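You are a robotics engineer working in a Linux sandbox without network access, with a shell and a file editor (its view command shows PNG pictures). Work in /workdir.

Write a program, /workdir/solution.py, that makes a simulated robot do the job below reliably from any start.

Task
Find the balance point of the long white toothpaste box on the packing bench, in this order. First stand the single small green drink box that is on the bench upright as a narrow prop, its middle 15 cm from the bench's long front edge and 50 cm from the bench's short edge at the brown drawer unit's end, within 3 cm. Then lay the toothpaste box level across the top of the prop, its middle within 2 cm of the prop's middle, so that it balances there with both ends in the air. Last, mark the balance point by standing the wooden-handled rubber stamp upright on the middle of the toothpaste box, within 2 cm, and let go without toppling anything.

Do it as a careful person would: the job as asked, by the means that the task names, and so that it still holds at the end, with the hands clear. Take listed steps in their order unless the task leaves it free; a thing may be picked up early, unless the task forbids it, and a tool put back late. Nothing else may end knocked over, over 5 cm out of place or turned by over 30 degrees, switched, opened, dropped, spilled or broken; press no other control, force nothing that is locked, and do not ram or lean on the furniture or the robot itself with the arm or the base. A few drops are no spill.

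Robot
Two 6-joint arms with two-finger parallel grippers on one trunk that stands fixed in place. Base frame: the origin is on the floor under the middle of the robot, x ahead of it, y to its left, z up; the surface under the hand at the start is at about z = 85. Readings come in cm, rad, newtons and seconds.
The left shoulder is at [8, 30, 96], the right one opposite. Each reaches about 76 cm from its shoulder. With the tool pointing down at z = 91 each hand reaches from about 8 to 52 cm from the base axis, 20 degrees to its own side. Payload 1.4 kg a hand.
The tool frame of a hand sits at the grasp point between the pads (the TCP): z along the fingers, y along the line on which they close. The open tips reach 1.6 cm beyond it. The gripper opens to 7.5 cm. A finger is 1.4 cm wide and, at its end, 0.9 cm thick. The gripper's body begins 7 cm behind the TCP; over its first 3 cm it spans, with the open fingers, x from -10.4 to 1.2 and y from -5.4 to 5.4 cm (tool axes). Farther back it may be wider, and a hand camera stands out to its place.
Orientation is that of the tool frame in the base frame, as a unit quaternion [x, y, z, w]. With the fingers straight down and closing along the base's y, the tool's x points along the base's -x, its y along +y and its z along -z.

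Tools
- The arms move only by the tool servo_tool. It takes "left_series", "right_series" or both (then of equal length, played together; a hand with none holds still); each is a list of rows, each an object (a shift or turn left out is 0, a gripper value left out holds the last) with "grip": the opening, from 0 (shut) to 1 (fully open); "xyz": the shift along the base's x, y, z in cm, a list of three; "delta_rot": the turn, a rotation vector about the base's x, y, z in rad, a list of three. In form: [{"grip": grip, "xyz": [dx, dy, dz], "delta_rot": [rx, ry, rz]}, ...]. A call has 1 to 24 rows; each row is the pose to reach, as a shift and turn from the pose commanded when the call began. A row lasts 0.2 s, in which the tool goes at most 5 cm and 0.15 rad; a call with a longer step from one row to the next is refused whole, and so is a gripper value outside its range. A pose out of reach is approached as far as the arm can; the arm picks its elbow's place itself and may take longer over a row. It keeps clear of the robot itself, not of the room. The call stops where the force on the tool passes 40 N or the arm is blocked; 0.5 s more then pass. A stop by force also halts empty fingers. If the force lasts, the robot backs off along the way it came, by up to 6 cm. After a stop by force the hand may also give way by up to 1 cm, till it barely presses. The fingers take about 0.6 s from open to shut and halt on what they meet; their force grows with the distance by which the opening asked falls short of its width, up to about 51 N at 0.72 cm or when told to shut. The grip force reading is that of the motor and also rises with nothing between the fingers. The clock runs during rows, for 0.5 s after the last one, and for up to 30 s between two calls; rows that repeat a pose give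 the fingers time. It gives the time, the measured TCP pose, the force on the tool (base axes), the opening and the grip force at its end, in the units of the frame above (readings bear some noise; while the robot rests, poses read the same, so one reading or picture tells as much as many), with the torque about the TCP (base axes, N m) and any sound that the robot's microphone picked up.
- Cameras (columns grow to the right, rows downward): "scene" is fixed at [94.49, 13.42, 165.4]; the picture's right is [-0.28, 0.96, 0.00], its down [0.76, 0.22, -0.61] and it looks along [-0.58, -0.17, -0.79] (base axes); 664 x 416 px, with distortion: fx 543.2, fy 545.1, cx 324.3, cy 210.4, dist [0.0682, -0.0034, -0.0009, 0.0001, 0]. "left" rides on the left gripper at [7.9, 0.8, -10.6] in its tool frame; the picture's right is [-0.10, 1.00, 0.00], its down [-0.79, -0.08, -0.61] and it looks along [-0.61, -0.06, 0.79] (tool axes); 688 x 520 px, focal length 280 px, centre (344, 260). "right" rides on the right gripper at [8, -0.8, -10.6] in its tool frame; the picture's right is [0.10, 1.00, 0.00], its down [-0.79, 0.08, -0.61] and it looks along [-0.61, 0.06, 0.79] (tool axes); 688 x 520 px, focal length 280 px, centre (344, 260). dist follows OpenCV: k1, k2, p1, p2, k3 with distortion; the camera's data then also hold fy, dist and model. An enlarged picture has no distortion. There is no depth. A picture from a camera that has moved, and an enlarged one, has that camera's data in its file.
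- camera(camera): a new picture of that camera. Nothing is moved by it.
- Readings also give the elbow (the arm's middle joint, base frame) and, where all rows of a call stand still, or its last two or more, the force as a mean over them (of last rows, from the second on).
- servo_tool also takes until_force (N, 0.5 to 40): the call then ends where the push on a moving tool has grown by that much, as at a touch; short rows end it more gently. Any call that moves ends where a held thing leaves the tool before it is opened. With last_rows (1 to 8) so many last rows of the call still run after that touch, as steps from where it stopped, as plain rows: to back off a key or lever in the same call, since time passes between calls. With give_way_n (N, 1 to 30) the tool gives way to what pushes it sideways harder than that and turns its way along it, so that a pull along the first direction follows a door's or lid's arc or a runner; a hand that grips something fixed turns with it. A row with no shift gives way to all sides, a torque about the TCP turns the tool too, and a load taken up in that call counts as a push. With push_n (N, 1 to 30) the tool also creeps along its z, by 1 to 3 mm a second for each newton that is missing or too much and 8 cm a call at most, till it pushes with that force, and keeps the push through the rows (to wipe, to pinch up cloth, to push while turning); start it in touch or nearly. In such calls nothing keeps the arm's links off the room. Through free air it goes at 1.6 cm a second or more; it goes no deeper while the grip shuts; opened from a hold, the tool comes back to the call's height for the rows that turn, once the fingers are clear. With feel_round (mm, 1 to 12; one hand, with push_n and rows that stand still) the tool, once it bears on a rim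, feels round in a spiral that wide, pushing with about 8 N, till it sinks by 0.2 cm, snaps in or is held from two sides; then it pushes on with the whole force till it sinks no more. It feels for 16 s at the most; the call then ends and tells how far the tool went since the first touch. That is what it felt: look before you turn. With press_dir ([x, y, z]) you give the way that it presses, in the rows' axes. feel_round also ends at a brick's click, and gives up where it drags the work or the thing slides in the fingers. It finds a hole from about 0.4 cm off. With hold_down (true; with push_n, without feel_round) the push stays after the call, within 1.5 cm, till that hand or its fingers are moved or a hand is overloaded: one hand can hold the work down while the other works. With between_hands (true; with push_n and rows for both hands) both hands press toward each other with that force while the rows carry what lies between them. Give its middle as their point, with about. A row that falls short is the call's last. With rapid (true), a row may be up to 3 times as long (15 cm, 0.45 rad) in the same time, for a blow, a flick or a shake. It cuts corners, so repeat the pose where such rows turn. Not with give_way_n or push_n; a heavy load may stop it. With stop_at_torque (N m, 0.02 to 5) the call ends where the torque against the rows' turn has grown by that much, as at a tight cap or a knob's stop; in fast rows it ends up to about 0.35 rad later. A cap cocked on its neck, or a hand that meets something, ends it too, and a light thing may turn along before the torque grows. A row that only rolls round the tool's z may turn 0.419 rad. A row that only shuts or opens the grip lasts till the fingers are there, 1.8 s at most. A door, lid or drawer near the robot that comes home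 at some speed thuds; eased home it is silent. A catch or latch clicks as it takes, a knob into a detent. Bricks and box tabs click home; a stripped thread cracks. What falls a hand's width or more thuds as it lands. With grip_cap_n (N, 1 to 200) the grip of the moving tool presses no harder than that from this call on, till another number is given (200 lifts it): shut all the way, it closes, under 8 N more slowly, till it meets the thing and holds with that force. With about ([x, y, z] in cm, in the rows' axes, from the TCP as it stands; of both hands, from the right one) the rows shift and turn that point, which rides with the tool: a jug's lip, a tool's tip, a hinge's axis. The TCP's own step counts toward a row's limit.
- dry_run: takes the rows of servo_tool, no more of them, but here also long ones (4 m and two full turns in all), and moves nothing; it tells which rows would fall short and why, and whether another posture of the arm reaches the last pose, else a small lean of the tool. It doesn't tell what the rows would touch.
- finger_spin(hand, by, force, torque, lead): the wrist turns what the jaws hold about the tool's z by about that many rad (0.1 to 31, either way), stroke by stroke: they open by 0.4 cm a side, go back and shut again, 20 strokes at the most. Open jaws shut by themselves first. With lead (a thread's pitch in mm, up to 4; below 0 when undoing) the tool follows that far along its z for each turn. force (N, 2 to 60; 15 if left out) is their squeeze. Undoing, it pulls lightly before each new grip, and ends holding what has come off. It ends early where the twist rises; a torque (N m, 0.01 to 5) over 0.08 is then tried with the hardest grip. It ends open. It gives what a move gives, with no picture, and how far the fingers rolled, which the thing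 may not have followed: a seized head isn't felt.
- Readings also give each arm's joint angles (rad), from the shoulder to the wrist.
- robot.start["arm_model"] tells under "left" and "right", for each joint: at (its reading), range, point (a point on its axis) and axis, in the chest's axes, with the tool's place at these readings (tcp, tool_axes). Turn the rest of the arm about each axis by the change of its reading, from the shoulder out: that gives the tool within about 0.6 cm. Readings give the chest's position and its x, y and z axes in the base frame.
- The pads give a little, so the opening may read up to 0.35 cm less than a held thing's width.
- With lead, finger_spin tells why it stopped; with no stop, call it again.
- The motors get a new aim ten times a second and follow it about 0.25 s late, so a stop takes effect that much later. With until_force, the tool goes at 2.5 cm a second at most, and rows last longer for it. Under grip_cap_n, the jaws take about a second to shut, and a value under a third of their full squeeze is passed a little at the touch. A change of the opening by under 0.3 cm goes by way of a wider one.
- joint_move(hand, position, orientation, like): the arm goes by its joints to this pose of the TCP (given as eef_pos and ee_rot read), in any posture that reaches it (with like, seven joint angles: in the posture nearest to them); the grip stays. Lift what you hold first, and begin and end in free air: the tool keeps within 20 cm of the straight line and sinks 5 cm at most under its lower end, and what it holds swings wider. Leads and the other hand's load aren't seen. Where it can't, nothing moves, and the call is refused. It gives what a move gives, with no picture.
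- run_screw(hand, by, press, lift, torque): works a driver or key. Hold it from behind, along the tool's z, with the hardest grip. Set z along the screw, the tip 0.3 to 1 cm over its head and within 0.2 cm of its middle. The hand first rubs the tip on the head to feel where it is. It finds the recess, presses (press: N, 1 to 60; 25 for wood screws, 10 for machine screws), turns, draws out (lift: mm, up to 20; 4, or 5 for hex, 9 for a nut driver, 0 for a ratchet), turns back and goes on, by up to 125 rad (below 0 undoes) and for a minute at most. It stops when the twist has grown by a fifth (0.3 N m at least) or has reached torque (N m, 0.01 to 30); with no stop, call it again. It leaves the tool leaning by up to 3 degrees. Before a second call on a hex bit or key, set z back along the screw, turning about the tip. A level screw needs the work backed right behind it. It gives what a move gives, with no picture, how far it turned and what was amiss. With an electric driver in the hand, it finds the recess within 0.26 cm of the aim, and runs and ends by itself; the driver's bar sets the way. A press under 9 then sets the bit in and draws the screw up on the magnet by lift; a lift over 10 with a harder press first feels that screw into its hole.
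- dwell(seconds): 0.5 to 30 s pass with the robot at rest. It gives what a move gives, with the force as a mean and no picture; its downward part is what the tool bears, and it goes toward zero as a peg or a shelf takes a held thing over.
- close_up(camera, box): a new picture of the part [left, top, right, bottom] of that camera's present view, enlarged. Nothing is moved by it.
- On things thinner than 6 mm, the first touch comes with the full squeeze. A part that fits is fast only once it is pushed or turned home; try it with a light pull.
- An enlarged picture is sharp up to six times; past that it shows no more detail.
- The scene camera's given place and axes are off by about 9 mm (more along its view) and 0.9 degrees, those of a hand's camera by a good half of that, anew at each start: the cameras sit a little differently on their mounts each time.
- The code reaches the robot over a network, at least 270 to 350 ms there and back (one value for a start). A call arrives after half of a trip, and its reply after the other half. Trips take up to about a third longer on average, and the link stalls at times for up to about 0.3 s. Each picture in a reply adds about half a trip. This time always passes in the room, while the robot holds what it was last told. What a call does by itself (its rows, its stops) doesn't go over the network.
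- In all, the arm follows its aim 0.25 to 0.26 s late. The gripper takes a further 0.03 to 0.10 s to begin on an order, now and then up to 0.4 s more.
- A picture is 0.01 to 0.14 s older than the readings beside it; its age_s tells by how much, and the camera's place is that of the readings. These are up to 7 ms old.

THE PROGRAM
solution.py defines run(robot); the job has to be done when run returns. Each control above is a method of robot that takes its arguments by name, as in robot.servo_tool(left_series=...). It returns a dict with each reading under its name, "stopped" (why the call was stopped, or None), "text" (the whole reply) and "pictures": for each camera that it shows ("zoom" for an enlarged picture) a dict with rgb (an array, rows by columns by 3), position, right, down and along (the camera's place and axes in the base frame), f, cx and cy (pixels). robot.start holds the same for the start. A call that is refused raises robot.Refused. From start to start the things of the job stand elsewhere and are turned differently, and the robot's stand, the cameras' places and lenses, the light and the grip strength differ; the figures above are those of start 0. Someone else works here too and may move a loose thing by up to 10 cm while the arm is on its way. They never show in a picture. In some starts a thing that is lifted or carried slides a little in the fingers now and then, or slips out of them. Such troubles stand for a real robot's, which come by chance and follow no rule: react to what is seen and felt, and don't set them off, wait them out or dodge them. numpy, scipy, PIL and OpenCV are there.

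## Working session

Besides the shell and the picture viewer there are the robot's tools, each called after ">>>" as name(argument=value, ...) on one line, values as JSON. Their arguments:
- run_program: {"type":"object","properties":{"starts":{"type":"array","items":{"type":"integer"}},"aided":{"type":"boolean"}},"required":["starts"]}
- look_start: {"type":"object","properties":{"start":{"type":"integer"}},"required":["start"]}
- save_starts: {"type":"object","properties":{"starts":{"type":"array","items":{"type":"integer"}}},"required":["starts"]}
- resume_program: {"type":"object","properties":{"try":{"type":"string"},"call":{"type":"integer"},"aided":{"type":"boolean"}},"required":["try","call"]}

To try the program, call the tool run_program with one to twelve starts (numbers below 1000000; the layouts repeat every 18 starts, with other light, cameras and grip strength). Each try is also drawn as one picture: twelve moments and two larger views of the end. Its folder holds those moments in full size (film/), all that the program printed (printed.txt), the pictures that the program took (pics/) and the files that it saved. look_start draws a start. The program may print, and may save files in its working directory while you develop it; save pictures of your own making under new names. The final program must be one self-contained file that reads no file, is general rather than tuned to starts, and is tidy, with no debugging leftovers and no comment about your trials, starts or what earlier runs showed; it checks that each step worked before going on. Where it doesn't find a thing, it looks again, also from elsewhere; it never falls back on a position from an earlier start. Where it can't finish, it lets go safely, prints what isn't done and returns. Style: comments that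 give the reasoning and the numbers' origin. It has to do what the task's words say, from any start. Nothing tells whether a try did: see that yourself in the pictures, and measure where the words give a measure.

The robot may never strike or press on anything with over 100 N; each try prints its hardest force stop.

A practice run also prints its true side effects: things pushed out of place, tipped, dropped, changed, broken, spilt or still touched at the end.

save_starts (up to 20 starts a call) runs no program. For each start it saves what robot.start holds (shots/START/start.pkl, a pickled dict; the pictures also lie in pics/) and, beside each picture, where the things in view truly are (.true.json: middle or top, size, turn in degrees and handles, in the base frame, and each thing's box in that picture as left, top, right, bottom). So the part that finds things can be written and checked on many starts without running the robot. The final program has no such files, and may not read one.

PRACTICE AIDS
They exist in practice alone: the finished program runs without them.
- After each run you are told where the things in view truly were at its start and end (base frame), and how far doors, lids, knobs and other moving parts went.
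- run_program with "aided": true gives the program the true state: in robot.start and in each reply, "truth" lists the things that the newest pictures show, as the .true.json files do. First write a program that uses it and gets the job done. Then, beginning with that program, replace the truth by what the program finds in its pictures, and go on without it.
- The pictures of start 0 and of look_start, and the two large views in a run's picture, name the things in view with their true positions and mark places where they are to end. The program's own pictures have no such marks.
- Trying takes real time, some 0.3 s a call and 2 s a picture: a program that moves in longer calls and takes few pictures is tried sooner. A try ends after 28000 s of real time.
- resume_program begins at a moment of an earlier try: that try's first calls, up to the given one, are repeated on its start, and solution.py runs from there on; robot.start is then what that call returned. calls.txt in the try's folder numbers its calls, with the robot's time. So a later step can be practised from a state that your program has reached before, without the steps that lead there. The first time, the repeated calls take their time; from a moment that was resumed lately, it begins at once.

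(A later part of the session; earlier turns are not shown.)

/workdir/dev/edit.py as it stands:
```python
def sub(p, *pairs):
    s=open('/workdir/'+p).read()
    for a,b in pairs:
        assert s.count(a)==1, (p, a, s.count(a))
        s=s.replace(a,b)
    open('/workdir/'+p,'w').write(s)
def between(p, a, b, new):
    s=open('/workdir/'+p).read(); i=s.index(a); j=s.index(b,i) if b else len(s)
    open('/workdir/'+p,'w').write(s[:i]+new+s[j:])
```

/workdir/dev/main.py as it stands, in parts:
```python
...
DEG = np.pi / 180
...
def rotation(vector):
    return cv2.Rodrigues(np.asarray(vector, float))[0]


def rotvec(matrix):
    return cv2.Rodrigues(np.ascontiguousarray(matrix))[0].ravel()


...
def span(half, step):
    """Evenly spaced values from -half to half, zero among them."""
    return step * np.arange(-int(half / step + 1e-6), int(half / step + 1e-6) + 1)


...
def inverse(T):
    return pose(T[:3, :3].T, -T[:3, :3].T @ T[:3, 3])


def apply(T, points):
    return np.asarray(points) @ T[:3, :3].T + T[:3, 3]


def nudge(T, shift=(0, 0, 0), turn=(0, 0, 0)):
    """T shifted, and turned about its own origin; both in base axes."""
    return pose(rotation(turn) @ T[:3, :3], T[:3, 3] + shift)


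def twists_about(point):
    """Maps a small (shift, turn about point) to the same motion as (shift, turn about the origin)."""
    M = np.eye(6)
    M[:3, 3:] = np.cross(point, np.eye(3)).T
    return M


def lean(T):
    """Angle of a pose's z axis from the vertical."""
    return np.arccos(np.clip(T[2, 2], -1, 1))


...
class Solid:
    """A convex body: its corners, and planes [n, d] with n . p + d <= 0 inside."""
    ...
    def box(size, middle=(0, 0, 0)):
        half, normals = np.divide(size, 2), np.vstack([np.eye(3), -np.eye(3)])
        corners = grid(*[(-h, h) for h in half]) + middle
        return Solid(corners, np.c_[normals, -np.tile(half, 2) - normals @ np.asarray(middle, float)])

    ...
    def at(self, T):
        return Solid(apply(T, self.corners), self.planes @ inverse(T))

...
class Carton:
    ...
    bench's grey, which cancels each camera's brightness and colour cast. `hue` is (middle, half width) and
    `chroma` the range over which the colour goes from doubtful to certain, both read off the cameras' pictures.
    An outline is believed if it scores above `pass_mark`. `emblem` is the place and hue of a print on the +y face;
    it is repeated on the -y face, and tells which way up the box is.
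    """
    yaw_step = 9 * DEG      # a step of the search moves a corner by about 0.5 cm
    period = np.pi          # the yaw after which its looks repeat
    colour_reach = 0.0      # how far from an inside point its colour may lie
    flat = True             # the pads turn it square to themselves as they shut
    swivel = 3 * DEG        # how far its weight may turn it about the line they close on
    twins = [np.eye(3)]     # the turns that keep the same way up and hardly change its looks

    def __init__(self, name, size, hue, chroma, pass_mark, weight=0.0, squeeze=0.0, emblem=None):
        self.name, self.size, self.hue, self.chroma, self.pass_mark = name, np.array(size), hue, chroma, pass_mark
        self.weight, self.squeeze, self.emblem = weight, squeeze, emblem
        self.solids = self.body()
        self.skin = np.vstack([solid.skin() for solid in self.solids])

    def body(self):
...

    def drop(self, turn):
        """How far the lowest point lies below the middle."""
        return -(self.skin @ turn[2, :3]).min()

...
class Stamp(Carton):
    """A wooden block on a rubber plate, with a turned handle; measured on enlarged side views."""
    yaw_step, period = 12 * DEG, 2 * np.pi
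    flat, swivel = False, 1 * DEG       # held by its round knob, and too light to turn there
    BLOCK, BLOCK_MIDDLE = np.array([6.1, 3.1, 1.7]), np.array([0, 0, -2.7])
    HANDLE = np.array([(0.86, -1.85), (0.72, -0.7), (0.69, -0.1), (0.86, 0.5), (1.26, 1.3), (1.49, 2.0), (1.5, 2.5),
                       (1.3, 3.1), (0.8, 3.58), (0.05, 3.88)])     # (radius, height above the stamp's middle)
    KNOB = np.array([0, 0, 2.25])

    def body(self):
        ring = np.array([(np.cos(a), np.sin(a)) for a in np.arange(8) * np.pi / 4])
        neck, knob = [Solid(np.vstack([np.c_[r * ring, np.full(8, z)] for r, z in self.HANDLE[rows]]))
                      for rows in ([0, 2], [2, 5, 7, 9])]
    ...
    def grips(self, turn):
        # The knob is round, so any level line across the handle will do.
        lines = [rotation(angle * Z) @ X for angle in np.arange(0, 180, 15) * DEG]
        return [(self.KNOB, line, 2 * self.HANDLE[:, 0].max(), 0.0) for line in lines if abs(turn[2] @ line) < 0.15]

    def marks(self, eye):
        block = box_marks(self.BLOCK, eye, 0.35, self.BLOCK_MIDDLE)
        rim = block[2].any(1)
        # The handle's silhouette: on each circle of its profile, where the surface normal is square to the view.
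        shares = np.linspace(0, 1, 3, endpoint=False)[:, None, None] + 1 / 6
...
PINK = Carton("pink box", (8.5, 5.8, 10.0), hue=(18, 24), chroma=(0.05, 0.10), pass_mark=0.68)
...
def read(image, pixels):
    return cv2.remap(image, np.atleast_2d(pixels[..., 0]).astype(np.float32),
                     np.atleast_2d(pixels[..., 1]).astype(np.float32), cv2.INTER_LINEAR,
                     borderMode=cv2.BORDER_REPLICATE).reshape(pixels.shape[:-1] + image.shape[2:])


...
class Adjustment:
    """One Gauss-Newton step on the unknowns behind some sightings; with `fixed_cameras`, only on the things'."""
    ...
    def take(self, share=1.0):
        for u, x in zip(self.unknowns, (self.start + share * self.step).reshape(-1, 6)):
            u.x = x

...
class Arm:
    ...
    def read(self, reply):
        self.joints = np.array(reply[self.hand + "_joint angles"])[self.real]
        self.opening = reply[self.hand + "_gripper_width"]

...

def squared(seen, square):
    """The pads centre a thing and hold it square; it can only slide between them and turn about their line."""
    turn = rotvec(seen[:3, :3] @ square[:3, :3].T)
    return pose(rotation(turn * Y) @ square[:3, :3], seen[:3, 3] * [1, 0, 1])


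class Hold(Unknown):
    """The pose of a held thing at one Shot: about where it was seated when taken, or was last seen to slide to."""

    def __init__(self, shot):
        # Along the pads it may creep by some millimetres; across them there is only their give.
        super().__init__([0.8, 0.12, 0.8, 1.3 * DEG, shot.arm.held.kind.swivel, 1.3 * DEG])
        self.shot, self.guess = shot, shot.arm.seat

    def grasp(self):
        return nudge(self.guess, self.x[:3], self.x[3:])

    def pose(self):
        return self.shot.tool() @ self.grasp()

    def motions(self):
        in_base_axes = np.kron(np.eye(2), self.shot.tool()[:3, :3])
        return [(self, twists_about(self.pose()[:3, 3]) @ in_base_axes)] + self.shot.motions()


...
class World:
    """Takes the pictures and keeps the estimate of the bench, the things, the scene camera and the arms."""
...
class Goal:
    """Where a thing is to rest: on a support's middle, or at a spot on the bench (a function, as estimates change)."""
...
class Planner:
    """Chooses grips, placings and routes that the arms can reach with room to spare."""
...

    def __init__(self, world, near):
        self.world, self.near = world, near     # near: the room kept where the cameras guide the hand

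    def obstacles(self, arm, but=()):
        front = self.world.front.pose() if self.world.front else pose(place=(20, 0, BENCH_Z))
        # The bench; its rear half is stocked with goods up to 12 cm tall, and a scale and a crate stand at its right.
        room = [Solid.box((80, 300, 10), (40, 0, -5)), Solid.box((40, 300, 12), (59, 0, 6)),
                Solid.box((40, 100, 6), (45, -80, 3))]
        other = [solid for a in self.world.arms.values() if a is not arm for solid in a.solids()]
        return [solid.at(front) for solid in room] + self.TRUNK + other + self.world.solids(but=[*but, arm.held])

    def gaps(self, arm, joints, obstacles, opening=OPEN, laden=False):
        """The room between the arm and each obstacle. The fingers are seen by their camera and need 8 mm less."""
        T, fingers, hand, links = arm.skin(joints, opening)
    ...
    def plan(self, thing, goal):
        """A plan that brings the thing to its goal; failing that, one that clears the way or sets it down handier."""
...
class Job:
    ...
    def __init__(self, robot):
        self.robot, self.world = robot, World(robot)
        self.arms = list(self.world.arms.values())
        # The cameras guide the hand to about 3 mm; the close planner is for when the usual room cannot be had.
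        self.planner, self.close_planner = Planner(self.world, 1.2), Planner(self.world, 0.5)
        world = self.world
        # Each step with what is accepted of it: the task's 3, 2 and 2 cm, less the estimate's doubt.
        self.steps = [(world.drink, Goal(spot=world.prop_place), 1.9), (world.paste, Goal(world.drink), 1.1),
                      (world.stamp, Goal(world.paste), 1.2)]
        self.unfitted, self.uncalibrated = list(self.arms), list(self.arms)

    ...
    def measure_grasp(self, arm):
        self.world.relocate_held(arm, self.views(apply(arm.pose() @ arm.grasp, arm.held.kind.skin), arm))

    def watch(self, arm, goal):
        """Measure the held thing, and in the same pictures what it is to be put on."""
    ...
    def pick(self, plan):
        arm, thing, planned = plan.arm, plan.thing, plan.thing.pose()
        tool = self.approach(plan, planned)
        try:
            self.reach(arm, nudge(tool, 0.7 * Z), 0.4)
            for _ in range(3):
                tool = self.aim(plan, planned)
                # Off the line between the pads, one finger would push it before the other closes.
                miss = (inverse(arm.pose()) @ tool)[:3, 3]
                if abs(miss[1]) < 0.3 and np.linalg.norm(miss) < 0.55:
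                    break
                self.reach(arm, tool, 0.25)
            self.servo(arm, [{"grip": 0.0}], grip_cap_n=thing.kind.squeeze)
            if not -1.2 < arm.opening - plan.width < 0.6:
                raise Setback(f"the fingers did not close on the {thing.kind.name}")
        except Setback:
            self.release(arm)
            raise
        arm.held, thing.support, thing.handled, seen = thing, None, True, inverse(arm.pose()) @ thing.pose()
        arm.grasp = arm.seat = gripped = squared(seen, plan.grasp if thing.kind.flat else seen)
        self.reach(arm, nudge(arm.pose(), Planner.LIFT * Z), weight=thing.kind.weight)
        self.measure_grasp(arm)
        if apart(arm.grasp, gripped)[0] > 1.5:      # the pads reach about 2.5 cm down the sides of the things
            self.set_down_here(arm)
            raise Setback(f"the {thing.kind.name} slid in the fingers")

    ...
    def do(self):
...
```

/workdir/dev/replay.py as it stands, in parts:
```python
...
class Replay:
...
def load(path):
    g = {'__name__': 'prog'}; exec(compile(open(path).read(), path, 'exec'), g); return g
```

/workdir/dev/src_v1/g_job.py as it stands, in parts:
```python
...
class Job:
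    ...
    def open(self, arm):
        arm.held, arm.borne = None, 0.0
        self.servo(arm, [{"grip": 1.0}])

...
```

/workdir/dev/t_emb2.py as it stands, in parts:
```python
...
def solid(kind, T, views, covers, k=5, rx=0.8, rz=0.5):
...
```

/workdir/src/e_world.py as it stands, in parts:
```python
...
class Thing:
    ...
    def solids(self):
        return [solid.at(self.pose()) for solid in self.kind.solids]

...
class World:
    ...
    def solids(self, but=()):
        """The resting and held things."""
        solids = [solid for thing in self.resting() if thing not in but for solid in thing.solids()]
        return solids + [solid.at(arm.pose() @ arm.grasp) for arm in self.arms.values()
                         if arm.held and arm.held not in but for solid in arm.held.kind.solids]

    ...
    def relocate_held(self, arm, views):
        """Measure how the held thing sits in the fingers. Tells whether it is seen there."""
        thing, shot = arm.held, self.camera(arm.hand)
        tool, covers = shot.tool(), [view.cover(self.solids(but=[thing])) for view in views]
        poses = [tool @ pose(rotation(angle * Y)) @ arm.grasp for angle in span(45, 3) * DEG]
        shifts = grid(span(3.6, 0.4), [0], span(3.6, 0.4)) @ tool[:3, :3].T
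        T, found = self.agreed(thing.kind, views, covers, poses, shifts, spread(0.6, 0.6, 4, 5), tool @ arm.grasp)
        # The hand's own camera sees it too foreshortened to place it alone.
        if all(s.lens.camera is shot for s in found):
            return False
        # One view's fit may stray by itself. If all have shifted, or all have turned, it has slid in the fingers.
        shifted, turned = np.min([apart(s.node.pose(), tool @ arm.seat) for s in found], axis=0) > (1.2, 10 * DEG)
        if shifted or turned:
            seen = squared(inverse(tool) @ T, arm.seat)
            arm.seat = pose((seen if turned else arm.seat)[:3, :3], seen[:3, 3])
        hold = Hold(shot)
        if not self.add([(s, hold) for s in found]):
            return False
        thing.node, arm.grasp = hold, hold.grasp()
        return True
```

>>> run_program(starts=[218,219,206,215,208,222], aided=true)

```text
start 218: the program ran to its end; ended at 355 s after 201 calls; force stops 0; side effects: none; picture: runs/020_start218/film.png
truly, at the start (base frame, cm): barley tea drink box middle [62.5, -17.2, 91.2], turned -13.0 degrees; packing bench top [72.5, -26.0, 85.0], turned -90.0 degrees; toothpaste box middle [55.2, 13.7, 86.9], turned 162.0 degrees; rubber stamp middle [43.1, -25.1, 88.9], turned 39.0 degrees; scale power switch middle [63.9, -36.2, 87.2], turned to -9.0 degrees (shut -9.0, open 9.0); pink tampon box middle [70.5, 16.0, 90.0], turned -87.0 degrees; bench scale tare button middle [63.9, -47.5, 86.9], slid to -0.0 (shut 0.0, open 0.2); bench scale middle [72.5, -42.0, 85.9], turned -90.0 degrees; pink tampon box middle [72.0, 0.0, 90.0], turned -99.0 degrees
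truly, at the end (base frame, cm): barley tea drink box middle [50.2, -0.9, 91.2]; packing bench top [72.5, -26.0, 85.0], turned -90.0 degrees; toothpaste box middle [50.3, -0.8, 99.3], turned 178.0 degrees; rubber stamp middle [50.4, -0.8, 105.1], turned -7.0 degrees; scale power switch middle [63.9, -36.2, 87.2], turned to -9.0 degrees (shut -9.0, open 9.0); bench scale tare button middle [63.9, -47.5, 86.9], slid to -0.0 (shut 0.0, open 0.2); bench scale middle [72.5, -42.0, 85.9], turned -90.0 degrees
truly, parts that move: scale power switch turns from -9 (shut) to 9 (open) degrees: -9 at the start, -9 to -9 on the way, -9 at the end; bench scale tare button slides from 0 (shut) to 2 (open) mm: -0 at the start, -0 to -0 on the way, -0 at the end; reader power switch turns from -9 (shut) to 9 (open) degrees: -9 at the start, -9 to -9 on the way, -9 at the end; printer power switch turns from -9 (shut) to 9 (open) degrees: -9 at the start, -9 to -9 on the way, -9 at the end; reader clear key slides from 0 (shut) to 3 (open) mm: -0 at the start, -0 to -0 on the way, -0 at the end; printer lid latch slides from 0 (shut) to 7 (open) mm: -0 at the start, -0 to -0 on the way, -0 at the end; print key slides from 0 (shut) to 3 (open) mm: -0 at the start, -0 to -0 on the way, -0 at the end
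Done: the toothpaste box balances on the prop, and the stamp stands on its middle.
calls 201 cpu 140

start 219: the program ran to its end; ended at 691 s after 337 calls; force stops 0; side effects: none; picture: runs/020_start219/film.png
truly, at the start (base frame, cm): barley tea drink box middle [63.9, -9.3, 91.2], turned 52.0 degrees; packing bench top [72.5, -21.0, 85.0], turned -90.0 degrees; toothpaste box middle [56.9, 19.5, 86.9], turned -69.0 degrees; rubber stamp middle [45.5, -21.6, 88.9], turned 136.0 degrees; scale power switch middle [63.9, -31.2, 87.2], turned to -9.0 degrees (shut -9.0, open 9.0); bench scale tare button middle [63.9, -42.5, 86.9], slid to -0.0 (shut 0.0, open 0.2); pink tampon box middle [70.5, 21.0, 90.0], turned -87.0 degrees; bench scale middle [72.5, -37.0, 85.9], turned -90.0 degrees; yellow pad pack middle [79.0, 37.0, 90.4], turned -76.0 degrees; goods-in card middle [70.5, -55.5, 85.0], turned -87.0 degrees; pink tampon box middle [72.0, 5.0, 90.0], turned -99.0 degrees
truly, at the end (base frame, cm): barley tea drink box middle [50.1, 3.9, 91.2]; packing bench top [72.5, -21.0, 85.0], turned -90.0 degrees; toothpaste box middle [50.0, 4.2, 99.3], turned 7.0 degrees; rubber stamp middle [50.3, 4.2, 105.1], turned -163.0 degrees; scale power switch middle [63.9, -31.2, 87.2], turned to -9.0 degrees (shut -9.0, open 9.0); bench scale tare button middle [63.9, -42.5, 86.9], slid to -0.0 (shut 0.0, open 0.2); pink tampon box middle [70.5, 21.0, 90.0], turned -87.0 degrees
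truly, parts that move: scale power switch turns from -9 (shut) to 9 (open) degrees: -9 at the start, -9 to -9 on the way, -9 at the end; bench scale tare button slides from 0 (shut) to 2 (open) mm: -0 at the start, -0 to -0 on the way, -0 at the end; reader power switch turns from -9 (shut) to 9 (open) degrees: -9 at the start, -9 to -9 on the way, -9 at the end; printer power switch turns from -9 (shut) to 9 (open) degrees: -9 at the start, -9 to -9 on the way, -9 at the end; reader clear key slides from 0 (shut) to 3 (open) mm: -0 at the start, -0 to -0 on the way, -0 at the end; printer lid latch slides from 0 (shut) to 7 (open) mm: -0 at the start, -0 to -0 on the way, -0 at the end; print key slides from 0 (shut) to 3 (open) mm: -0 at the start, -0 to -0 on the way, -0 at the end
Setback: the drink box slid in the fingers
Setback: the toothpaste box is not where it was
Setback: the toothpaste box slipped out of the fingers
Setback: the toothpaste box slipped out of the fingers
Done: the toothpaste box balances on the prop, and the stamp stands on its middle.
calls 337 cpu 407

start 206: the program ran to its end; ended at 424 s after 207 calls; force stops 0; side effects: none; picture: runs/020_start206/film.png
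truly, at the start (base frame, cm): barley tea drink box middle [55.5, -6.6, 91.2], turned 22.0 degrees; packing bench top [67.5, -16.0, 85.0], turned -90.0 degrees; toothpaste box middle [53.7, 24.8, 86.9], turned -60.0 degrees; rubber stamp middle [38.0, -2.4, 88.9], turned 1.0 degrees; scale power switch middle [58.9, -26.2, 87.2], turned to -9.0 degrees (shut -9.0, open 9.0); pink tampon box middle [65.5, 26.0, 90.0], turned -87.0 degrees; bench scale middle [67.5, -32.0, 85.9], turned -90.0 degrees; goods-in card middle [65.5, -50.5, 85.0], turned -87.0 degrees; pink tampon box middle [67.0, 10.0, 90.0], turned -99.0 degrees; yellow pad pack middle [74.0, 42.0, 90.4], turned -76.0 degrees; yellow pad pack middle [79.0, 24.0, 90.4], turned -95.0 degrees
truly, at the end (base frame, cm): barley tea drink box middle [45.0, 9.5, 91.2]; packing bench top [67.5, -16.0, 85.0], turned -90.0 degrees; toothpaste box middle [45.1, 9.5, 99.3], turned 14.0 degrees; rubber stamp middle [45.3, 9.6, 105.1], turned -14.0 degrees; scale power switch middle [58.9, -26.2, 87.2], turned to -9.0 degrees (shut -9.0, open 9.0); pink tampon box middle [65.5, 26.0, 90.0], turned -87.0 degrees; bench scale middle [67.5, -32.0, 85.9], turned -90.0 degrees; yellow pad pack middle [74.0, 42.0, 90.4], turned -76.0 degrees
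truly, parts that move: scale power switch turns from -9 (shut) to 9 (open) degrees: -9 at the start, -9 to -9 on the way, -9 at the end; bench scale tare button slides from 0 (shut) to 2 (open) mm: -0 at the start, -0 to -0 on the way, -0 at the end; printer power switch turns from -9 (shut) to 9 (open) degrees: -9 at the start, -9 to -9 on the way, -9 at the end; reader power switch turns from -9 (shut) to 9 (open) degrees: -9 at the start, -9 to -9 on the way, -9 at the end; reader clear key slides from 0 (shut) to 3 (open) mm: -0 at the start, -0 to -0 on the way, -0 at the end; printer lid latch slides from 0 (shut) to 7 (open) mm: -0 at the start, -0 to -0 on the way, -0 at the end
Setback: the toothpaste box is not where it was
Done: the toothpaste box balances on the prop, and the stamp stands on its middle.
calls 207 cpu 217

start 215: the program ran to its end; ended at 418 s after 198 calls; force stops 0; side effects: none; picture: runs/020_start215/film.png
truly, at the start (base frame, cm): barley tea drink box middle [59.2, -19.0, 91.2], turned 105.0 degrees; packing bench top [72.5, -26.0, 85.0], turned -90.0 degrees; toothpaste box middle [54.7, 15.0, 86.9], turned -130.0 degrees; rubber stamp middle [48.4, -12.5, 88.9], turned 148.0 degrees; scale power switch middle [63.9, -36.2, 87.2], turned to -9.0 degrees (shut -9.0, open 9.0); pink tampon box middle [70.5, 16.0, 90.0], turned -87.0 degrees; bench scale middle [72.5, -42.0, 85.9], turned -90.0 degrees; yellow pad pack middle [79.0, 32.0, 90.4], turned -76.0 degrees; goods-in card middle [70.5, -60.5, 85.0], turned -87.0 degrees; pink tampon box middle [72.0, 0.0, 90.0], turned -99.0 degrees
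truly, at the end (base frame, cm): barley tea drink box middle [49.8, -0.9, 91.2]; packing bench top [72.5, -26.0, 85.0], turned -90.0 degrees; toothpaste box middle [49.4, -0.6, 99.3], turned 139.0 degrees; rubber stamp middle [49.3, -0.7, 105.1], turned 134.0 degrees; scale power switch middle [63.9, -36.2, 87.2], turned to -9.0 degrees (shut -9.0, open 9.0); bench scale middle [72.5, -42.0, 85.9], turned -90.0 degrees; pink tampon box middle [70.5, 16.0, 90.0], turned -87.0 degrees
truly, parts that move: scale power switch turns from -9 (shut) to 9 (open) degrees: -9 at the start, -9 to -9 on the way, -9 at the end; bench scale tare button slides from 0 (shut) to 2 (open) mm: -0 at the start, -0 to -0 on the way, -0 at the end; printer power switch turns from -9 (shut) to 9 (open) degrees: -9 at the start, -9 to -9 on the way, -9 at the end; reader power switch turns from -9 (shut) to 9 (open) degrees: -9 at the start, -9 to -9 on the way, -9 at the end; reader clear key slides from 0 (shut) to 3 (open) mm: -0 at the start, -0 to -0 on the way, -0 at the end; printer lid latch slides from 0 (shut) to 7 (open) mm: -0 at the start, -0 to -0 on the way, -0 at the end; print key slides from 0 (shut) to 3 (open) mm: -0 at the start, -0 to -0 on the way, -0 at the end
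Setback: the toothpaste box is not where it was
Done: the toothpaste box balances on the prop, and the stamp stands on its middle.
calls 198 cpu 188

start 208: the program ran to its end; ended at 585 s after 287 calls; force stops 0; side effects: none; picture: runs/020_start208/film.png
truly, at the start (base frame, cm): barley tea drink box middle [52.7, 3.2, 91.2], turned -6.0 degrees; packing bench top [67.5, -16.0, 85.0], turned -90.0 degrees; toothpaste box middle [46.3, 24.9, 86.9], turned 45.0 degrees; rubber stamp middle [41.8, -10.0, 88.9], turned 116.0 degrees; scale power switch middle [58.9, -26.2, 87.2], turned to -9.0 degrees (shut -9.0, open 9.0); pink tampon box middle [65.5, 26.0, 90.0], turned -87.0 degrees; bench scale middle [67.5, -32.0, 85.9], turned -90.0 degrees; goods-in card middle [65.5, -50.5, 85.0], turned -87.0 degrees; pink tampon box middle [67.0, 10.0, 90.0], turned -99.0 degrees; yellow pad pack middle [74.0, 42.0, 90.4], turned -76.0 degrees; yellow pad pack middle [79.0, 24.0, 90.4], turned -95.0 degrees
truly, at the end (base frame, cm): barley tea drink box middle [45.1, 8.9, 91.2]; packing bench top [67.5, -16.0, 85.0], turned -90.0 degrees; toothpaste box middle [45.0, 8.7, 99.3], turned -29.0 degrees; rubber stamp middle [44.9, 8.2, 105.1], turned 161.0 degrees; bench scale tare button middle [58.9, -37.5, 86.9], slid to -0.0 (shut 0.0, open 0.2); scale power switch middle [58.9, -26.2, 87.2], turned to -9.0 degrees (shut -9.0, open 9.0); pink tampon box middle [65.5, 26.0, 90.0], turned -87.0 degrees; bench scale middle [67.5, -32.0, 85.9], turned -90.0 degrees; goods-in card middle [65.5, -50.5, 85.0], turned -87.0 degrees; yellow pad pack middle [74.0, 42.0, 90.4], turned -76.0 degrees
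truly, parts that move: scale power switch turns from -9 (shut) to 9 (open) degrees: -9 at the start, -9 to -9 on the way, -9 at the end; bench scale tare button slides from 0 (shut) to 2 (open) mm: -0 at the start, -0 to -0 on the way, -0 at the end; reader power switch turns from -9 (shut) to 9 (open) degrees: -9 at the start, -9 to -9 on the way, -9 at the end; reader clear key slides from 0 (shut) to 3 (open) mm: -0 at the start, -0 to -0 on the way, -0 at the end
Setback: the drink box slid in the fingers
Setback: the drink box slid in the fingers
Setback: the toothpaste box is not where it was
Done: the toothpaste box balances on the prop, and the stamp stands on its middle.
calls 287 cpu 278

start 222: the program ran to its end; ended at 339 s after 183 calls; force stops 0; side effects: none; picture: runs/020_start222/film.png
truly, at the start (base frame, cm): barley tea drink box middle [53.7, -16.5, 91.2], turned 179.0 degrees; packing bench top [67.5, -21.0, 85.0], turned -90.0 degrees; toothpaste box middle [51.0, 19.5, 86.9], turned -32.0 degrees; rubber stamp middle [43.3, -17.6, 88.9], turned 69.0 degrees; scale power switch middle [58.9, -31.2, 87.2], turned to -9.0 degrees (shut -9.0, open 9.0); bench scale tare button middle [58.9, -42.5, 86.9], slid to -0.0 (shut 0.0, open 0.2); pink tampon box middle [65.5, 21.0, 90.0], turned -87.0 degrees; bench scale middle [67.5, -37.0, 85.9], turned -90.0 degrees; yellow pad pack middle [74.0, 37.0, 90.4], turned -76.0 degrees; goods-in card middle [65.5, -55.5, 85.0], turned -87.0 degrees; pink tampon box middle [67.0, 5.0, 90.0], turned -99.0 degrees; yellow pad pack middle [79.0, 19.0, 90.4], turned -95.0 degrees
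truly, at the end (base frame, cm): barley tea drink box middle [45.1, 4.0, 91.2]; packing bench top [67.5, -21.0, 85.0], turned -90.0 degrees; toothpaste box middle [45.2, 3.9, 99.3], turned 15.0 degrees; rubber stamp middle [45.4, 3.8, 105.1], turned 23.0 degrees; scale power switch middle [58.9, -31.2, 87.2], turned to -9.0 degrees (shut -9.0, open 9.0); bench scale tare button middle [58.9, -42.5, 86.9], slid to -0.0 (shut 0.0, open 0.2); pink tampon box middle [65.5, 21.0, 90.0], turned -87.0 degrees; bench scale middle [67.5, -37.0, 85.9], turned -90.0 degrees; yellow pad pack middle [74.0, 37.0, 90.4], turned -76.0 degrees; goods-in card middle [65.5, -55.5, 85.0], turned -87.0 degrees
truly, parts that move: scale power switch turns from -9 (shut) to 9 (open) degrees: -9 at the start, -9 to -9 on the way, -9 at the end; bench scale tare button slides from 0 (shut) to 2 (open) mm: -0 at the start, -0 to -0 on the way, -0 at the end; printer power switch turns from -9 (shut) to 9 (open) degrees: -9 at the start, -9 to -9 on the way, -9 at the end; reader power switch turns from -9 (shut) to 9 (open) degrees: -9 at the start, -9 to -9 on the way, -9 at the end; reader clear key slides from 0 (shut) to 3 (open) mm: -0 at the start, -0 to -0 on the way, -0 at the end; printer lid latch slides from 0 (shut) to 7 (open) mm: -0 at the start, -0 to -0 on the way, -0 at the end; print key slides from 0 (shut) to 3 (open) mm: -0 at the start, -0 to -0 on the way, -0 at the end
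Done: the toothpaste box balances on the prop, and the stamp stands on its middle.
calls 183 cpu 144
```

```bash
cd /workdir && cat > dev/t_hold.py <<'EOF'
"""Replay a run to the stamp's first measure_grasp, and save the job there (t_hold.py save RUN); or try variants."""
import sys, os, pickle; sys.path.insert(0, '/workdir/dev')
from replay import *
sys.setrecursionlimit(10000)
import main as M
class Here(Exception): pass
run = sys.argv[1]
R = Replay(run); job = M.Job(R); old = M.Job.measure_grasp
def mg(j, arm):
    if arm.held.kind is M.STAMP: raise Here
    return old(j, arm)
M.Job.measure_grasp = mg
try: job.do()
except Here: pass
job.robot = job.world.robot = None; job.steps = None
class P(pickle.Pickler):
    def persistent_id(s, o):
        for k in ('DRINK', 'PASTE', 'STAMP', 'PINK', 'FRONT_EDGE', 'END_EDGE'):
            if o is getattr(M, k): return k
os.makedirs('/workdir/held', exist_ok=True)
P(open('/workdir/held/%s.pkl' % run, 'wb')).dump((R.n, job)); print(run, R.n)
EOF
export OMP_NUM_THREADS=1 OPENBLAS_NUM_THREADS=1; ls runs | grep -E "^0(19|20)" | grep -v "020_start219\|020_start208" | timeout 1500 xargs -P2 -n1 python dev/t_hold.py 2>&1 | grep -v Setback | tail -20
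```

```text
Still running in the background as job /tmp/bash_jobs.1000/a1d6f24bf167 (pid 2521).
```

```bash
cd /workdir && cat > dev/t_hold2.py <<'EOF'
import sys, os, pickle, glob; sys.path.insert(0, '/workdir/dev')
from replay import *
import main as M
from main import *
np.set_printoptions(precision=2, suppress=True, linewidth=200)
class U(pickle.Unpickler):
    def persistent_load(s, k): return getattr(M, k)
def variant(turn_sigma, tighten=None):
    class H(Unknown):
        def __init__(s, shot):
            super().__init__([0.8, 0.12, 0.8] + [turn_sigma * DEG] * 3); s.shot, s.guess = shot, shot.arm.seat
        def grasp(s): return pose(rotation(s.x[3:]), s.x[:3]) @ s.guess
        def pose(s): return s.shot.tool() @ s.grasp()
        def motions(s):
            tool = s.shot.tool()
            return [(s, twists_about(tool[:3, 3]) @ np.kron(np.eye(2), tool[:3, :3]))] + s.shot.motions()
    def rh(self, arm, views):
        M.Hold = H; ok = OLD(self, arm, views)
        if ok and tighten:
            hold = arm.held.node
            if np.linalg.norm(hold.x[3:]) > tighten * DEG: arm.seat = hold.grasp()
            else:
                hold.sigma[3:] = 1.3 * DEG
                for _ in range(2): Adjustment(self.sightings, 2).take()
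                arm.grasp = hold.grasp()
        return ok
    return rh
OLD, OLDH = World.relocate_held, M.Hold
def v0(self, arm, views): M.Hold = OLDH; return OLD(self, arm, views)
V = {'now': v0, 's1.3': variant(1.3), 's3': variant(3), 's5': variant(5), 's6t6': variant(6, 6)}
if len(sys.argv) > 2: V = {k: V[k] for k in sys.argv[2].split(',')}
for f in sorted(glob.glob('/workdir/held/%s.pkl' % sys.argv[1])):
    run = os.path.basename(f)[:-4]; R = Replay(run); print(run)
    for name, fn in V.items():
        R.n, job = U(open(f, 'rb')).load(); job.robot = job.world.robot = R; w = job.world
        World.relocate_held = fn; arm = next(a for a in job.arms if a.held); out = []; first = True; n = R.n
        while n < len(R.log) - 3:
            if R.log[n][0] == 'servo_tool':
                R.n = n
                for a in job.arms: a.read(R.log[n][2])
                if arm.opening > 4 or arm.opening < 1: break
                if R.log[n + 1][0] != 'servo_tool':
                    try: job.measure_grasp(arm) if first else job.watch(arm, Goal(w.paste))
                    except Setback as e: out.append('SETBACK')
                    first = False; T = arm.pose() @ arm.grasp; k = sum(s.node is w.stamp.node for s in w.sightings)
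                    truth = {t['name']: t for m in range(n + 4) for t in R.log[m][2].get('truth') or []}
                    s = 'n%d l%.1f' % (k, lean(T) / DEG); d = T[:3, 3] - w.paste.pose()[:3, 3]
                    if truth:
                        t = truth['rubber stamp']; d = d - (np.array(t['centre']) - truth['toothpaste box']['centre']); s += '/%s' % t.get('tilt')
                    out.append(s + ' (%.1f %.1f %.1f)' % tuple(d))
            n += 1
        print('  %-5s' % name, ' | '.join(out), flush=True)
EOF
sleep 200; cat /tmp/bash_jobs.1000/a1d6f24bf167/stdout; ls held
```

```text
  File "/workdir/dev/main.py", line 1455, in travel
    self.reach(arm, arm.pose(joints), 1.2, 2.5 if arm.held else 3.5)
    ~~~~~~~~~~^^^^^^^^^^^^^^^^^^^^^^^^^^^^^^^^^^^^^^^^^^^^^^^^^^^^^^
  File "/workdir/dev/main.py", line 1443, in reach
    self.move(arm, goal, pace, weight)
    ~~~~~~~~~^^^^^^^^^^^^^^^^^^^^^^^^^
  File "/workdir/dev/main.py", line 1430, in move
    self.servo(arm, [{"xyz": (T[:3, 3] - origin[:3, 3]).tolist(),
    ~~~~~~~~~~^^^^^^^^^^^^^^^^^^^^^^^^^^^^^^^^^^^^^^^^^^^^^^^^^^^
                      "delta_rot": rotvec(T[:3, :3] @ origin[:3, :3].T).tolist()} for T in rest])
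                      ^^^^^^^^^^^^^^^^^^^^^^^^^^^^^^^^^^^^^^^^^^^^^^^^^^^^^^^^^^^^^^^^^^^^^^^^^^^
  File "/workdir/dev/main.py", line 1405, in servo
    reply, arm.borne = self.robot.dwell(seconds=1.5), 0.0
                       ^^^^^^^^^^^^^^^^
AttributeError: 'Replay' object has no attribute 'dwell'
019_start221 180
020_start206 171
020_start215 164
020_start218 165
020_start222 146
019_start217.pkl
019_start218.pkl
019_start219.pkl
019_start220.pkl
019_start221.pkl
020_start206.pkl
020_start215.pkl
020_start218.pkl
020_start222.pkl
```

```bash
cd /workdir && export OMP_NUM_THREADS=1 OPENBLAS_NUM_THREADS=1; (timeout 570 python dev/t_hold2.py "019_start21[89]" > /tmp/h1.txt 2>&1 & timeout 570 python dev/t_hold2.py "020*" > /tmp/h2.txt 2>&1; wait); cat /tmp/h1.txt /tmp/h2.txt | cut -c1-330
```

```text
019_start218
  now   n3 l1.3 (-7.4 -24.2 -7.1) | n3 l4.5 (-0.3 -1.1 9.9) | n1 l3.8 (-0.4 1.0 8.5) | n1 l0.6 (-0.2 0.4 8.4) | n3 l3.6 (0.4 -0.7 8.2) | n2 l2.0 (0.3 -0.5 8.3) | n1 l1.2 (-0.4 1.0 7.1) | n1 l0.4 (-0.1 0.2 6.8) | n3 l3.3 (0.4 -0.5 5.9)
  s1.3  n3 l1.6 (-7.4 -24.2 -7.1) | n3 l4.1 (-0.3 -1.1 9.9) | n3 l3.2 (-0.1 0.4 8.3) | n1 l0.7 (-0.1 0.4 8.4) | n3 l4.9 (0.4 -0.7 8.1) | n3 l2.3 (0.3 -0.4 8.3) | n1 l0.9 (-0.3 0.9 7.1) | n1 l0.6 (-0.0 0.2 6.8) | n3 l4.0 (0.4 -0.5 5.9)
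  s3    n3 l2.4 (-7.4 -24.2 -7.1) | n3 l6.9 (-0.3 -1.0 9.8) | n3 l4.8 (-0.1 0.4 8.3) | n3 l9.3 (0.2 -0.0 8.3) | n3 l9.0 (0.4 -0.4 8.2) | n3 l6.5 (0.3 -0.1 8.4) | n3 l9.2 (-0.0 0.6 7.0) | n2 l7.2 (0.3 -0.3 6.7) | n3 l10.2 (0.4 -0.3 6.0)
  s5    n3 l2.7 (-7.4 -24.2 -7.1) | n2 l7.6 (-0.3 -0.8 10.0) | n3 l4.2 (-0.0 0.3 8.3) | n3 l8.8 (0.2 -0.0 8.3) | n3 l9.1 (0.4 -0.5 8.2) | n3 l5.1 (0.3 -0.2 8.4) | n3 l8.6 (-0.0 0.5 6.9) | n3 l9.9 (0.3 -0.2 6.7) | n3 l10.9 (0.4 -0.3 5.8)
  s6t6  n3 l1.6 (-7.4 -24.2 -7.1) | n3 l6.9 (-0.3 -1.0 9.9) | n3 l5.0 (-0.1 0.4 8.3) | n3 l7.8 (0.2 -0.1 8.3) | n3 l9.1 (0.4 -0.5 8.1) | n3 l6.1 (0.3 -0.1 8.4) | n3 l7.6 (-0.0 0.5 7.0) | n3 l9.1 (0.3 -0.2 6.7) | n3 l8.8 (0.4 -0.3 5.9)
019_start219
  now   n2 l0.9 (-3.7 -26.5 -8.0) | n2 l0.8 (-0.1 0.2 9.4) | n3 l0.8 (-0.2 0.2 8.7) | n2 l1.1 (0.1 -0.2 6.8) | n3 l3.6 (0.0 -0.0 6.8) | n3 l1.7 (-0.2 0.2 7.0) | n3 l0.3 (0.0 0.2 5.6)
  s1.3  n2 l1.0 (-3.7 -26.5 -8.0) | n2 l0.9 (-0.2 0.2 9.4) | n3 l0.7 (-0.2 0.2 8.6) | n2 l3.4 (0.1 -0.0 6.3) | n2 l3.1 (0.2 -0.3 6.8) | n3 l1.8 (-0.2 0.2 7.0) | n3 l0.5 (0.0 0.2 5.6)
  s3    n2 l1.1 (-3.7 -26.5 -8.0) | n2 l0.9 (-0.2 0.2 9.4) | n3 l1.1 (-0.2 0.2 8.6) | n3 l0.5 (-0.0 -0.0 6.8) | n3 l4.6 (0.0 0.0 6.8) | n3 l2.4 (-0.2 0.2 7.0) | n3 l1.1 (0.0 0.2 5.6)
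  s5    n2 l1.1 (-3.7 -26.5 -8.0) | n2 l1.4 (-0.2 0.3 9.5) | n3 l1.3 (-0.2 0.3 8.7) | n3 l0.6 (-0.0 -0.0 6.8) | n3 l4.9 (0.0 0.0 6.8) | n3 l2.2 (-0.2 0.2 7.0) | n3 l1.4 (0.0 0.2 5.6)
  s6t6  n2 l1.0 (-3.7 -26.5 -8.0) | n2 l0.8 (-0.2 0.2 9.4) | n3 l0.6 (-0.2 0.2 8.6) | n3 l0.5 (-0.0 -0.0 6.8) | n2 l0.1 (0.1 -0.0 6.2) | n3 l1.0 (-0.2 0.2 7.0) | n3 l0.6 (0.0 0.2 5.6)
020_start206
  now   n3 l1.7/0 (-0.3 -0.0 -0.2) | n3 l1.2/3 (0.0 -0.0 -0.2) | n3 l0.9/2 (0.1 0.0 -0.2) | n3 l0.2/2 (0.1 -0.1 -0.1) | n2 l0.8/3 (0.2 -0.1 -0.2)
  s1.3  n3 l2.0/0 (-0.3 0.0 -0.2) | n3 l0.9/3 (0.1 -0.0 -0.1) | n3 l1.1/2 (0.1 0.0 -0.2) | n3 l0.3/2 (0.1 -0.0 -0.1) | n2 l0.7/3 (0.2 -0.1 -0.2)
  s3    n3 l3.3/0 (-0.3 0.1 -0.2) | n3 l0.5/3 (0.1 -0.0 -0.1) | n3 l1.5/2 (0.1 0.0 -0.2) | n3 l0.5/2 (0.1 -0.0 -0.1) | n3 l0.6/3 (0.2 0.1 -0.1)
  s5    n3 l3.7/0 (-0.3 0.1 -0.2) | n3 l0.6/3 (0.1 -0.0 -0.1) | n3 l1.8/2 (0.0 0.0 -0.2) | n3 l0.5/2 (0.1 -0.0 -0.1) | n3 l1.4/3 (0.1 0.1 -0.2)
  s6t6  n3 l2.0/0 (-0.3 0.0 -0.2) | n3 l0.9/3 (0.1 -0.1 -0.2) | n3 l1.0/2 (0.1 -0.0 -0.2) | n3 l0.3/2 (0.1 -0.1 -0.1) | n3 l0.5/3 (0.2 0.0 -0.2)
020_start215
  now   n1 l0.1/0 (0.0 0.1 -0.1) | n2 l0.9/2 (0.2 0.0 -0.5) | n1 l1.2/0 (0.6 0.3 -0.3) | n2 l0.5/1 (0.1 0.0 -0.2) | n2 l1.0/1 (-0.0 0.4 -0.2)
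  s1.3  n1 l0.1/0 (0.0 0.1 -0.1) | n2 l0.6/2 (0.2 0.0 -0.5) | n1 l1.7/0 (0.6 0.3 -0.3) | n2 l0.5/1 (0.1 0.0 -0.2) | n2 l0.9/1 (-0.0 0.4 -0.2)
  s3    n1 l0.1/0 (0.0 0.1 -0.1) | n2 l0.5/2 (0.2 -0.0 -0.6) | n2 l1.4/0 (0.1 0.1 -0.1) | n2 l1.5/1 (0.2 0.0 -0.2) | n2 l1.0/1 (-0.0 0.3 -0.2)
  s5    n1 l0.1/0 (0.0 0.1 -0.1) | n2 l0.8/2 (0.2 -0.0 -0.6) | n2 l1.3/0 (0.1 0.1 -0.1) | n2 l1.6/1 (0.2 0.0 -0.2) | n2 l0.9/1 (-0.0 0.4 -0.2)
  s6t6  n1 l0.1/0 (0.0 0.1 -0.1) | n2 l0.6/2 (0.2 -0.0 -0.5) | n1 l7.1/0 (0.5 0.2 -0.2) | n2 l4.5/1 (0.1 0.1 -0.2) | n2 l1.9/1 (-0.0 0.4 -0.3)
020_start218
  now   n3 l1.9/0 (-0.5 -0.0 -0.1) | n3 l2.0/3 (0.0 -0.1 -0.2) | n3 l0.5/2 (0.0 -0.1 -0.2) | n3 l1.0/2 (-0.0 -0.1 -0.1) | n3 l2.0/2 (-0.1 0.0 -0.3)
  s1.3  n3 l2.2/0 (-0.5 -0.0 -0.1) | n3 l1.9/3 (0.0 -0.1 -0.2) | n3 l1.2/2 (0.1 -0.0 -0.2) | n3 l1.0/2 (-0.0 -0.1 -0.1) | n3 l1.1/2 (-0.1 -0.1 -0.6)
  s3    n3 l2.8/0 (-0.5 0.0 -0.1) | n3 l1.7/3 (0.0 -0.0 -0.1) | n3 l1.8/2 (0.1 0.0 -0.1) | n3 l0.5/2 (-0.0 -0.0 -0.2) | n3 l2.8/2 (-0.2 -0.0 -0.6)
  s5    n3 l2.9/0 (-0.5 0.0 -0.1) | n3 l1.0/3 (0.0 -0.1 -0.2) | n3 l2.7/2 (0.1 0.0 -0.2) | n3 l1.2/2 (-0.0 -0.0 -0.2) | n3 l2.9/2 (-0.2 -0.0 -0.6)
  s6t6  n3 l2.2/0 (-0.5 -0.0 -0.1) | n3 l1.9/3 (0.0 -0.1 -0.2) | n3 l0.6/2 (0.1 -0.1 -0.2) | n3 l0.9/2 (-0.0 -0.1 -0.2) | n3 l1.5/2 (-0.1 -0.0 -0.6)
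020_start222
  now   n2 l0.5/0 (-0.2 0.0 0.0) | n3 l1.3/2 (-0.0 0.1 -0.1) | n3 l0.2/0 (-0.0 0.0 -0.1) | n3 l0.6/0 (-0.0 0.0 -0.1) | n2 l0.5/0 (-0.0 0.0 -0.2)
  s1.3  n2 l0.5/0 (-0.2 0.0 0.0) | n3 l1.4/2 (-0.0 0.1 -0.1) | n3 l0.1/0 (-0.0 0.0 -0.1) | n3 l0.6/0 (-0.0 0.0 -0.1) | n2 l0.7/0 (-0.0 0.0 -0.1)
  s3    n2 l0.5/0 (-0.1 0.1 0.0) | n3 l1.5/2 (-0.0 0.1 -0.1) | n3 l0.2/0 (-0.0 0.0 -0.1) | n3 l0.8/0 (-0.0 0.0 -0.1) | n2 l1.2/0 (-0.0 0.1 -0.1)
  s5    n2 l0.6/0 (-0.1 0.1 0.0) | n3 l1.5/2 (-0.0 0.1 -0.1) | n3 l0.2/0 (-0.0 0.0 -0.1) | n3 l1.0/0 (-0.0 0.0 -0.1) | n2 l1.2/0 (-0.0 0.1 -0.1)
```

```bash
cd /workdir && cat > /tmp/e.py <<'EOF'
import sys; sys.path.insert(0,'/workdir/dev')
from edit import *
sub('src/b_kinds.py',
("""    flat = True             # the pads turn it square to themselves as they shut
    swivel = 3 * DEG        # how far its weight may turn it about the line they close on
""", """    loose = [Y]             # the tool's axes about which it can turn between the pads
"""),
("""    def drop(self, turn):
""", """    def seated(self, seen, square):
        \"\"\"The pose in the tool nearest to the one seen: the pads centre it, and hold it as square as `square` is.\"\"\"
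        turn = rotvec(seen[:3, :3] @ square[:3, :3].T)
        return pose(rotation(turn * Y) @ square[:3, :3], seen[:3, 3] * [1, 0, 1])

    def drop(self, turn):
"""),
("""    flat, swivel = False, 1 * DEG       # held by its round knob, and too light to turn there
""", """    loose = [X, Y, Z]       # it is held by its round knob, which can roll any way
"""),
("""if abs(turn[2] @ line) < 0.15]

""", """if abs(turn[2] @ line) < 0.15]

    def seated(self, seen, _square):
        return nudge(seen, -apply(seen, self.KNOB) * Y)

"""))
between('src/d_arm.py', 'def squared(', None, '''class Hold(Unknown):
    """The pose of a held thing at one Shot: about where it was seated when taken, or was last seen to slide to."""

    def __init__(self, shot):
        # Along the pads it may creep by some millimetres and turn by some degrees; across them there is only their give.
        super().__init__(np.r_[0.8, 0.12, 0.8, np.where(np.any(shot.arm.held.kind.loose, 0), 3, 1.3) * DEG])
        self.shot, self.guess = shot, shot.arm.seat

    def grasp(self):
        return pose(rotation(self.x[3:]), self.x[:3]) @ self.guess

    def pose(self):
        return self.shot.tool() @ self.grasp()

    def motions(self):
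        tool = self.shot.tool()
        return [(self, twists_about(tool[:3, 3]) @ np.kron(np.eye(2), tool[:3, :3]))] + self.shot.motions()
''')
sub('src/d_arm.py', ("        # Along the pads it may creep by some millimetres and turn by some degrees; across them there is only their give.",
 "        # Along the pads it may creep by some millimetres and degrees; across them there is only their give."))
sub('src/e_world.py',
("        poses = [tool @ pose(rotation(angle * Y)) @ arm.grasp for angle in span(45, 3) * DEG]\n",
 "        poses = [tool @ pose(rotation(angle * axis)) @ arm.grasp\n"
 "                 for axis in thing.kind.loose for angle in span(45, 3) * DEG]\n"),
("""            seen = squared(inverse(tool) @ T, arm.seat)
            arm.seat = pose((seen if turned else arm.seat)[:3, :3], seen[:3, 3])
""", """            seen = inverse(tool) @ T
            arm.seat = thing.kind.seated(seen if turned else pose(arm.seat[:3, :3], seen[:3, 3]), arm.seat)
"""))
sub('src/g_job.py',
("""        arm.held, thing.support, thing.handled, seen = thing, None, True, inverse(arm.pose()) @ thing.pose()
        arm.grasp = arm.seat = gripped = squared(seen, plan.grasp if thing.kind.flat else seen)
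""", """        arm.held, thing.support, thing.handled = thing, None, True
        arm.grasp = arm.seat = gripped = thing.kind.seated(inverse(arm.pose()) @ thing.pose(), plan.grasp)
"""),
("""        # The cameras guide the hand to about 3 mm; the close planner is for when the usual room cannot be had.
        self.planner, self.close_planner = Planner(self.world, 1.2), Planner(self.world, 0.5)
""", """        # The cameras guide the hand to about 3 mm and place the other goods to about 8 mm.
        # The close planner is for when the usual room cannot be had.
        self.planner, self.close_planner = Planner(self.world, 1.2, 0.8), Planner(self.world, 0.5, 0.0)
"""))
sub('src/f_plan.py',
("""    def __init__(self, world, near):
        self.world, self.near = world, near     # near: the room kept where the cameras guide the hand
""", """    def __init__(self, world, near, berth):
        \"\"\"`near` is the room kept where the cameras guide the hand; the other goods get `berth` on top of that.\"\"\"
        self.world, self.near, self.padded = world, near, Solid.box(PINK.size + 2 * berth)
"""),
("""        other = [solid for a in self.world.arms.values() if a is not arm for solid in a.solids()]
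        return [solid.at(front) for solid in room] + self.TRUNK + other + self.world.solids(but=[*but, arm.held])
""", """        other = [solid for a in self.world.arms.values() if a is not arm for solid in a.solids()]
        things = self.world.solids(but=[*but, arm.held, *self.world.goods])
        goods = [self.padded.at(thing.pose()) for thing in self.world.goods]
        return [solid.at(front) for solid in room] + self.TRUNK + other + things + goods
"""))
EOF
python /tmp/e.py && dev/build.sh dev && awk 'length>120' dev/main.py; grep -n "squared\|\.flat\b\|swivel" dev/main.py; cat dev/t_plan.py | head -60
```

```text
from util import *
for s in [int(a) for a in sys.argv[1:]]:
    st=pickle.load(open(f'shots/{s}/start.pkl','rb'))
    th=[t for c in ('scene','left','right') for t in json.load(open(f'shots/{s}/pics/000_{c}.true.json'))['things']]
    w=World(Fake(st)); P=Planner(w)
    fr,en=FE[s%18]; w.front=Node(pose(place=(fr,0,85)),np.ones(6)); w.end=Node(pose(place=(fr+15,en,85)),np.ones(6))
    for t in w.stack:
        tt=truth_of(th,t.kind)
        t.put(tpose(tt))
    for y,x in ((en-33,35.5),(en-49,37)):
        g=Thing(PINK); tt=truth_of(th,PINK,np.array([fr+x,y,90])); g.put(tpose(tt)); w.goods.append(g)
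    home={}
    for a in w.arms.values(): a.joints=home[a]=a.solve(tool_pose((38,34*a.side,109),-38*DEG*a.side,47*DEG))
    goals=[Goal(spot=w.prop_place),Goal(w.drink),Goal(w.paste)]
    k=0
    for rounds in range(6):
        if k==3: break
        t0=time.time(); p=P.plan(w.stack[k],goals[k]); t1=time.time()
        if not p: print(s,w.stack[k].kind.name,'NO PLAN'); break
        a=p.arm; T0=p.thing.pose()@inverse(p.grasp); T1=p.goal.pose(p.thing.kind,p.turn)@inverse(p.grasp)
        d=lambda T:'(%.0f %.0f) h%4.0f t%3.0f'%(T[0,3],T[1,3],np.degrees(np.arctan2(-T[0,1],T[1,1])),np.degrees(np.arctan2(-T[2,0]*-1,-T[2,2]))*-1)
        rs=[]
        try:
            rs.append(len(P.route(a,a.solve(P.backed(T0)))))
            a.joints=a.solve(nudge(T0,3.5*Z)); a.held=p.thing; a.grasp=p.grasp; a.opening=p.width
            rs.append(len(P.route(a,a.solve(nudge(T1,3.5*Z)))))
            a.held=None; a.opening=7.5; p.thing.support=p.goal.support; p.thing.put(p.goal.pose(p.thing.kind,p.turn)); a.joints=a.solve(P.backed(T1))
            rs.append(len(P.route(a,home[a])))
        except Setback as e: rs.append(str(e)); a.held=None; a.opening=7.5; p.thing.support=p.goal.support; p.thing.put(p.goal.pose(p.thing.kind,p.turn))
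        a.joints=home[a]
        print('%2d %-6s %-5s %s c%.1f w%.1f %s -> %s %s %.1fs %.1fs'%(s,p.thing.kind.name[:6],a.hand,'' if p.goal is goals[k] else 'ASIDE',p.cost,p.width,d(T0),d(T1),rs,t1-t0,time.time()-t1),flush=True)
        k+= p.goal is goals[k]
```

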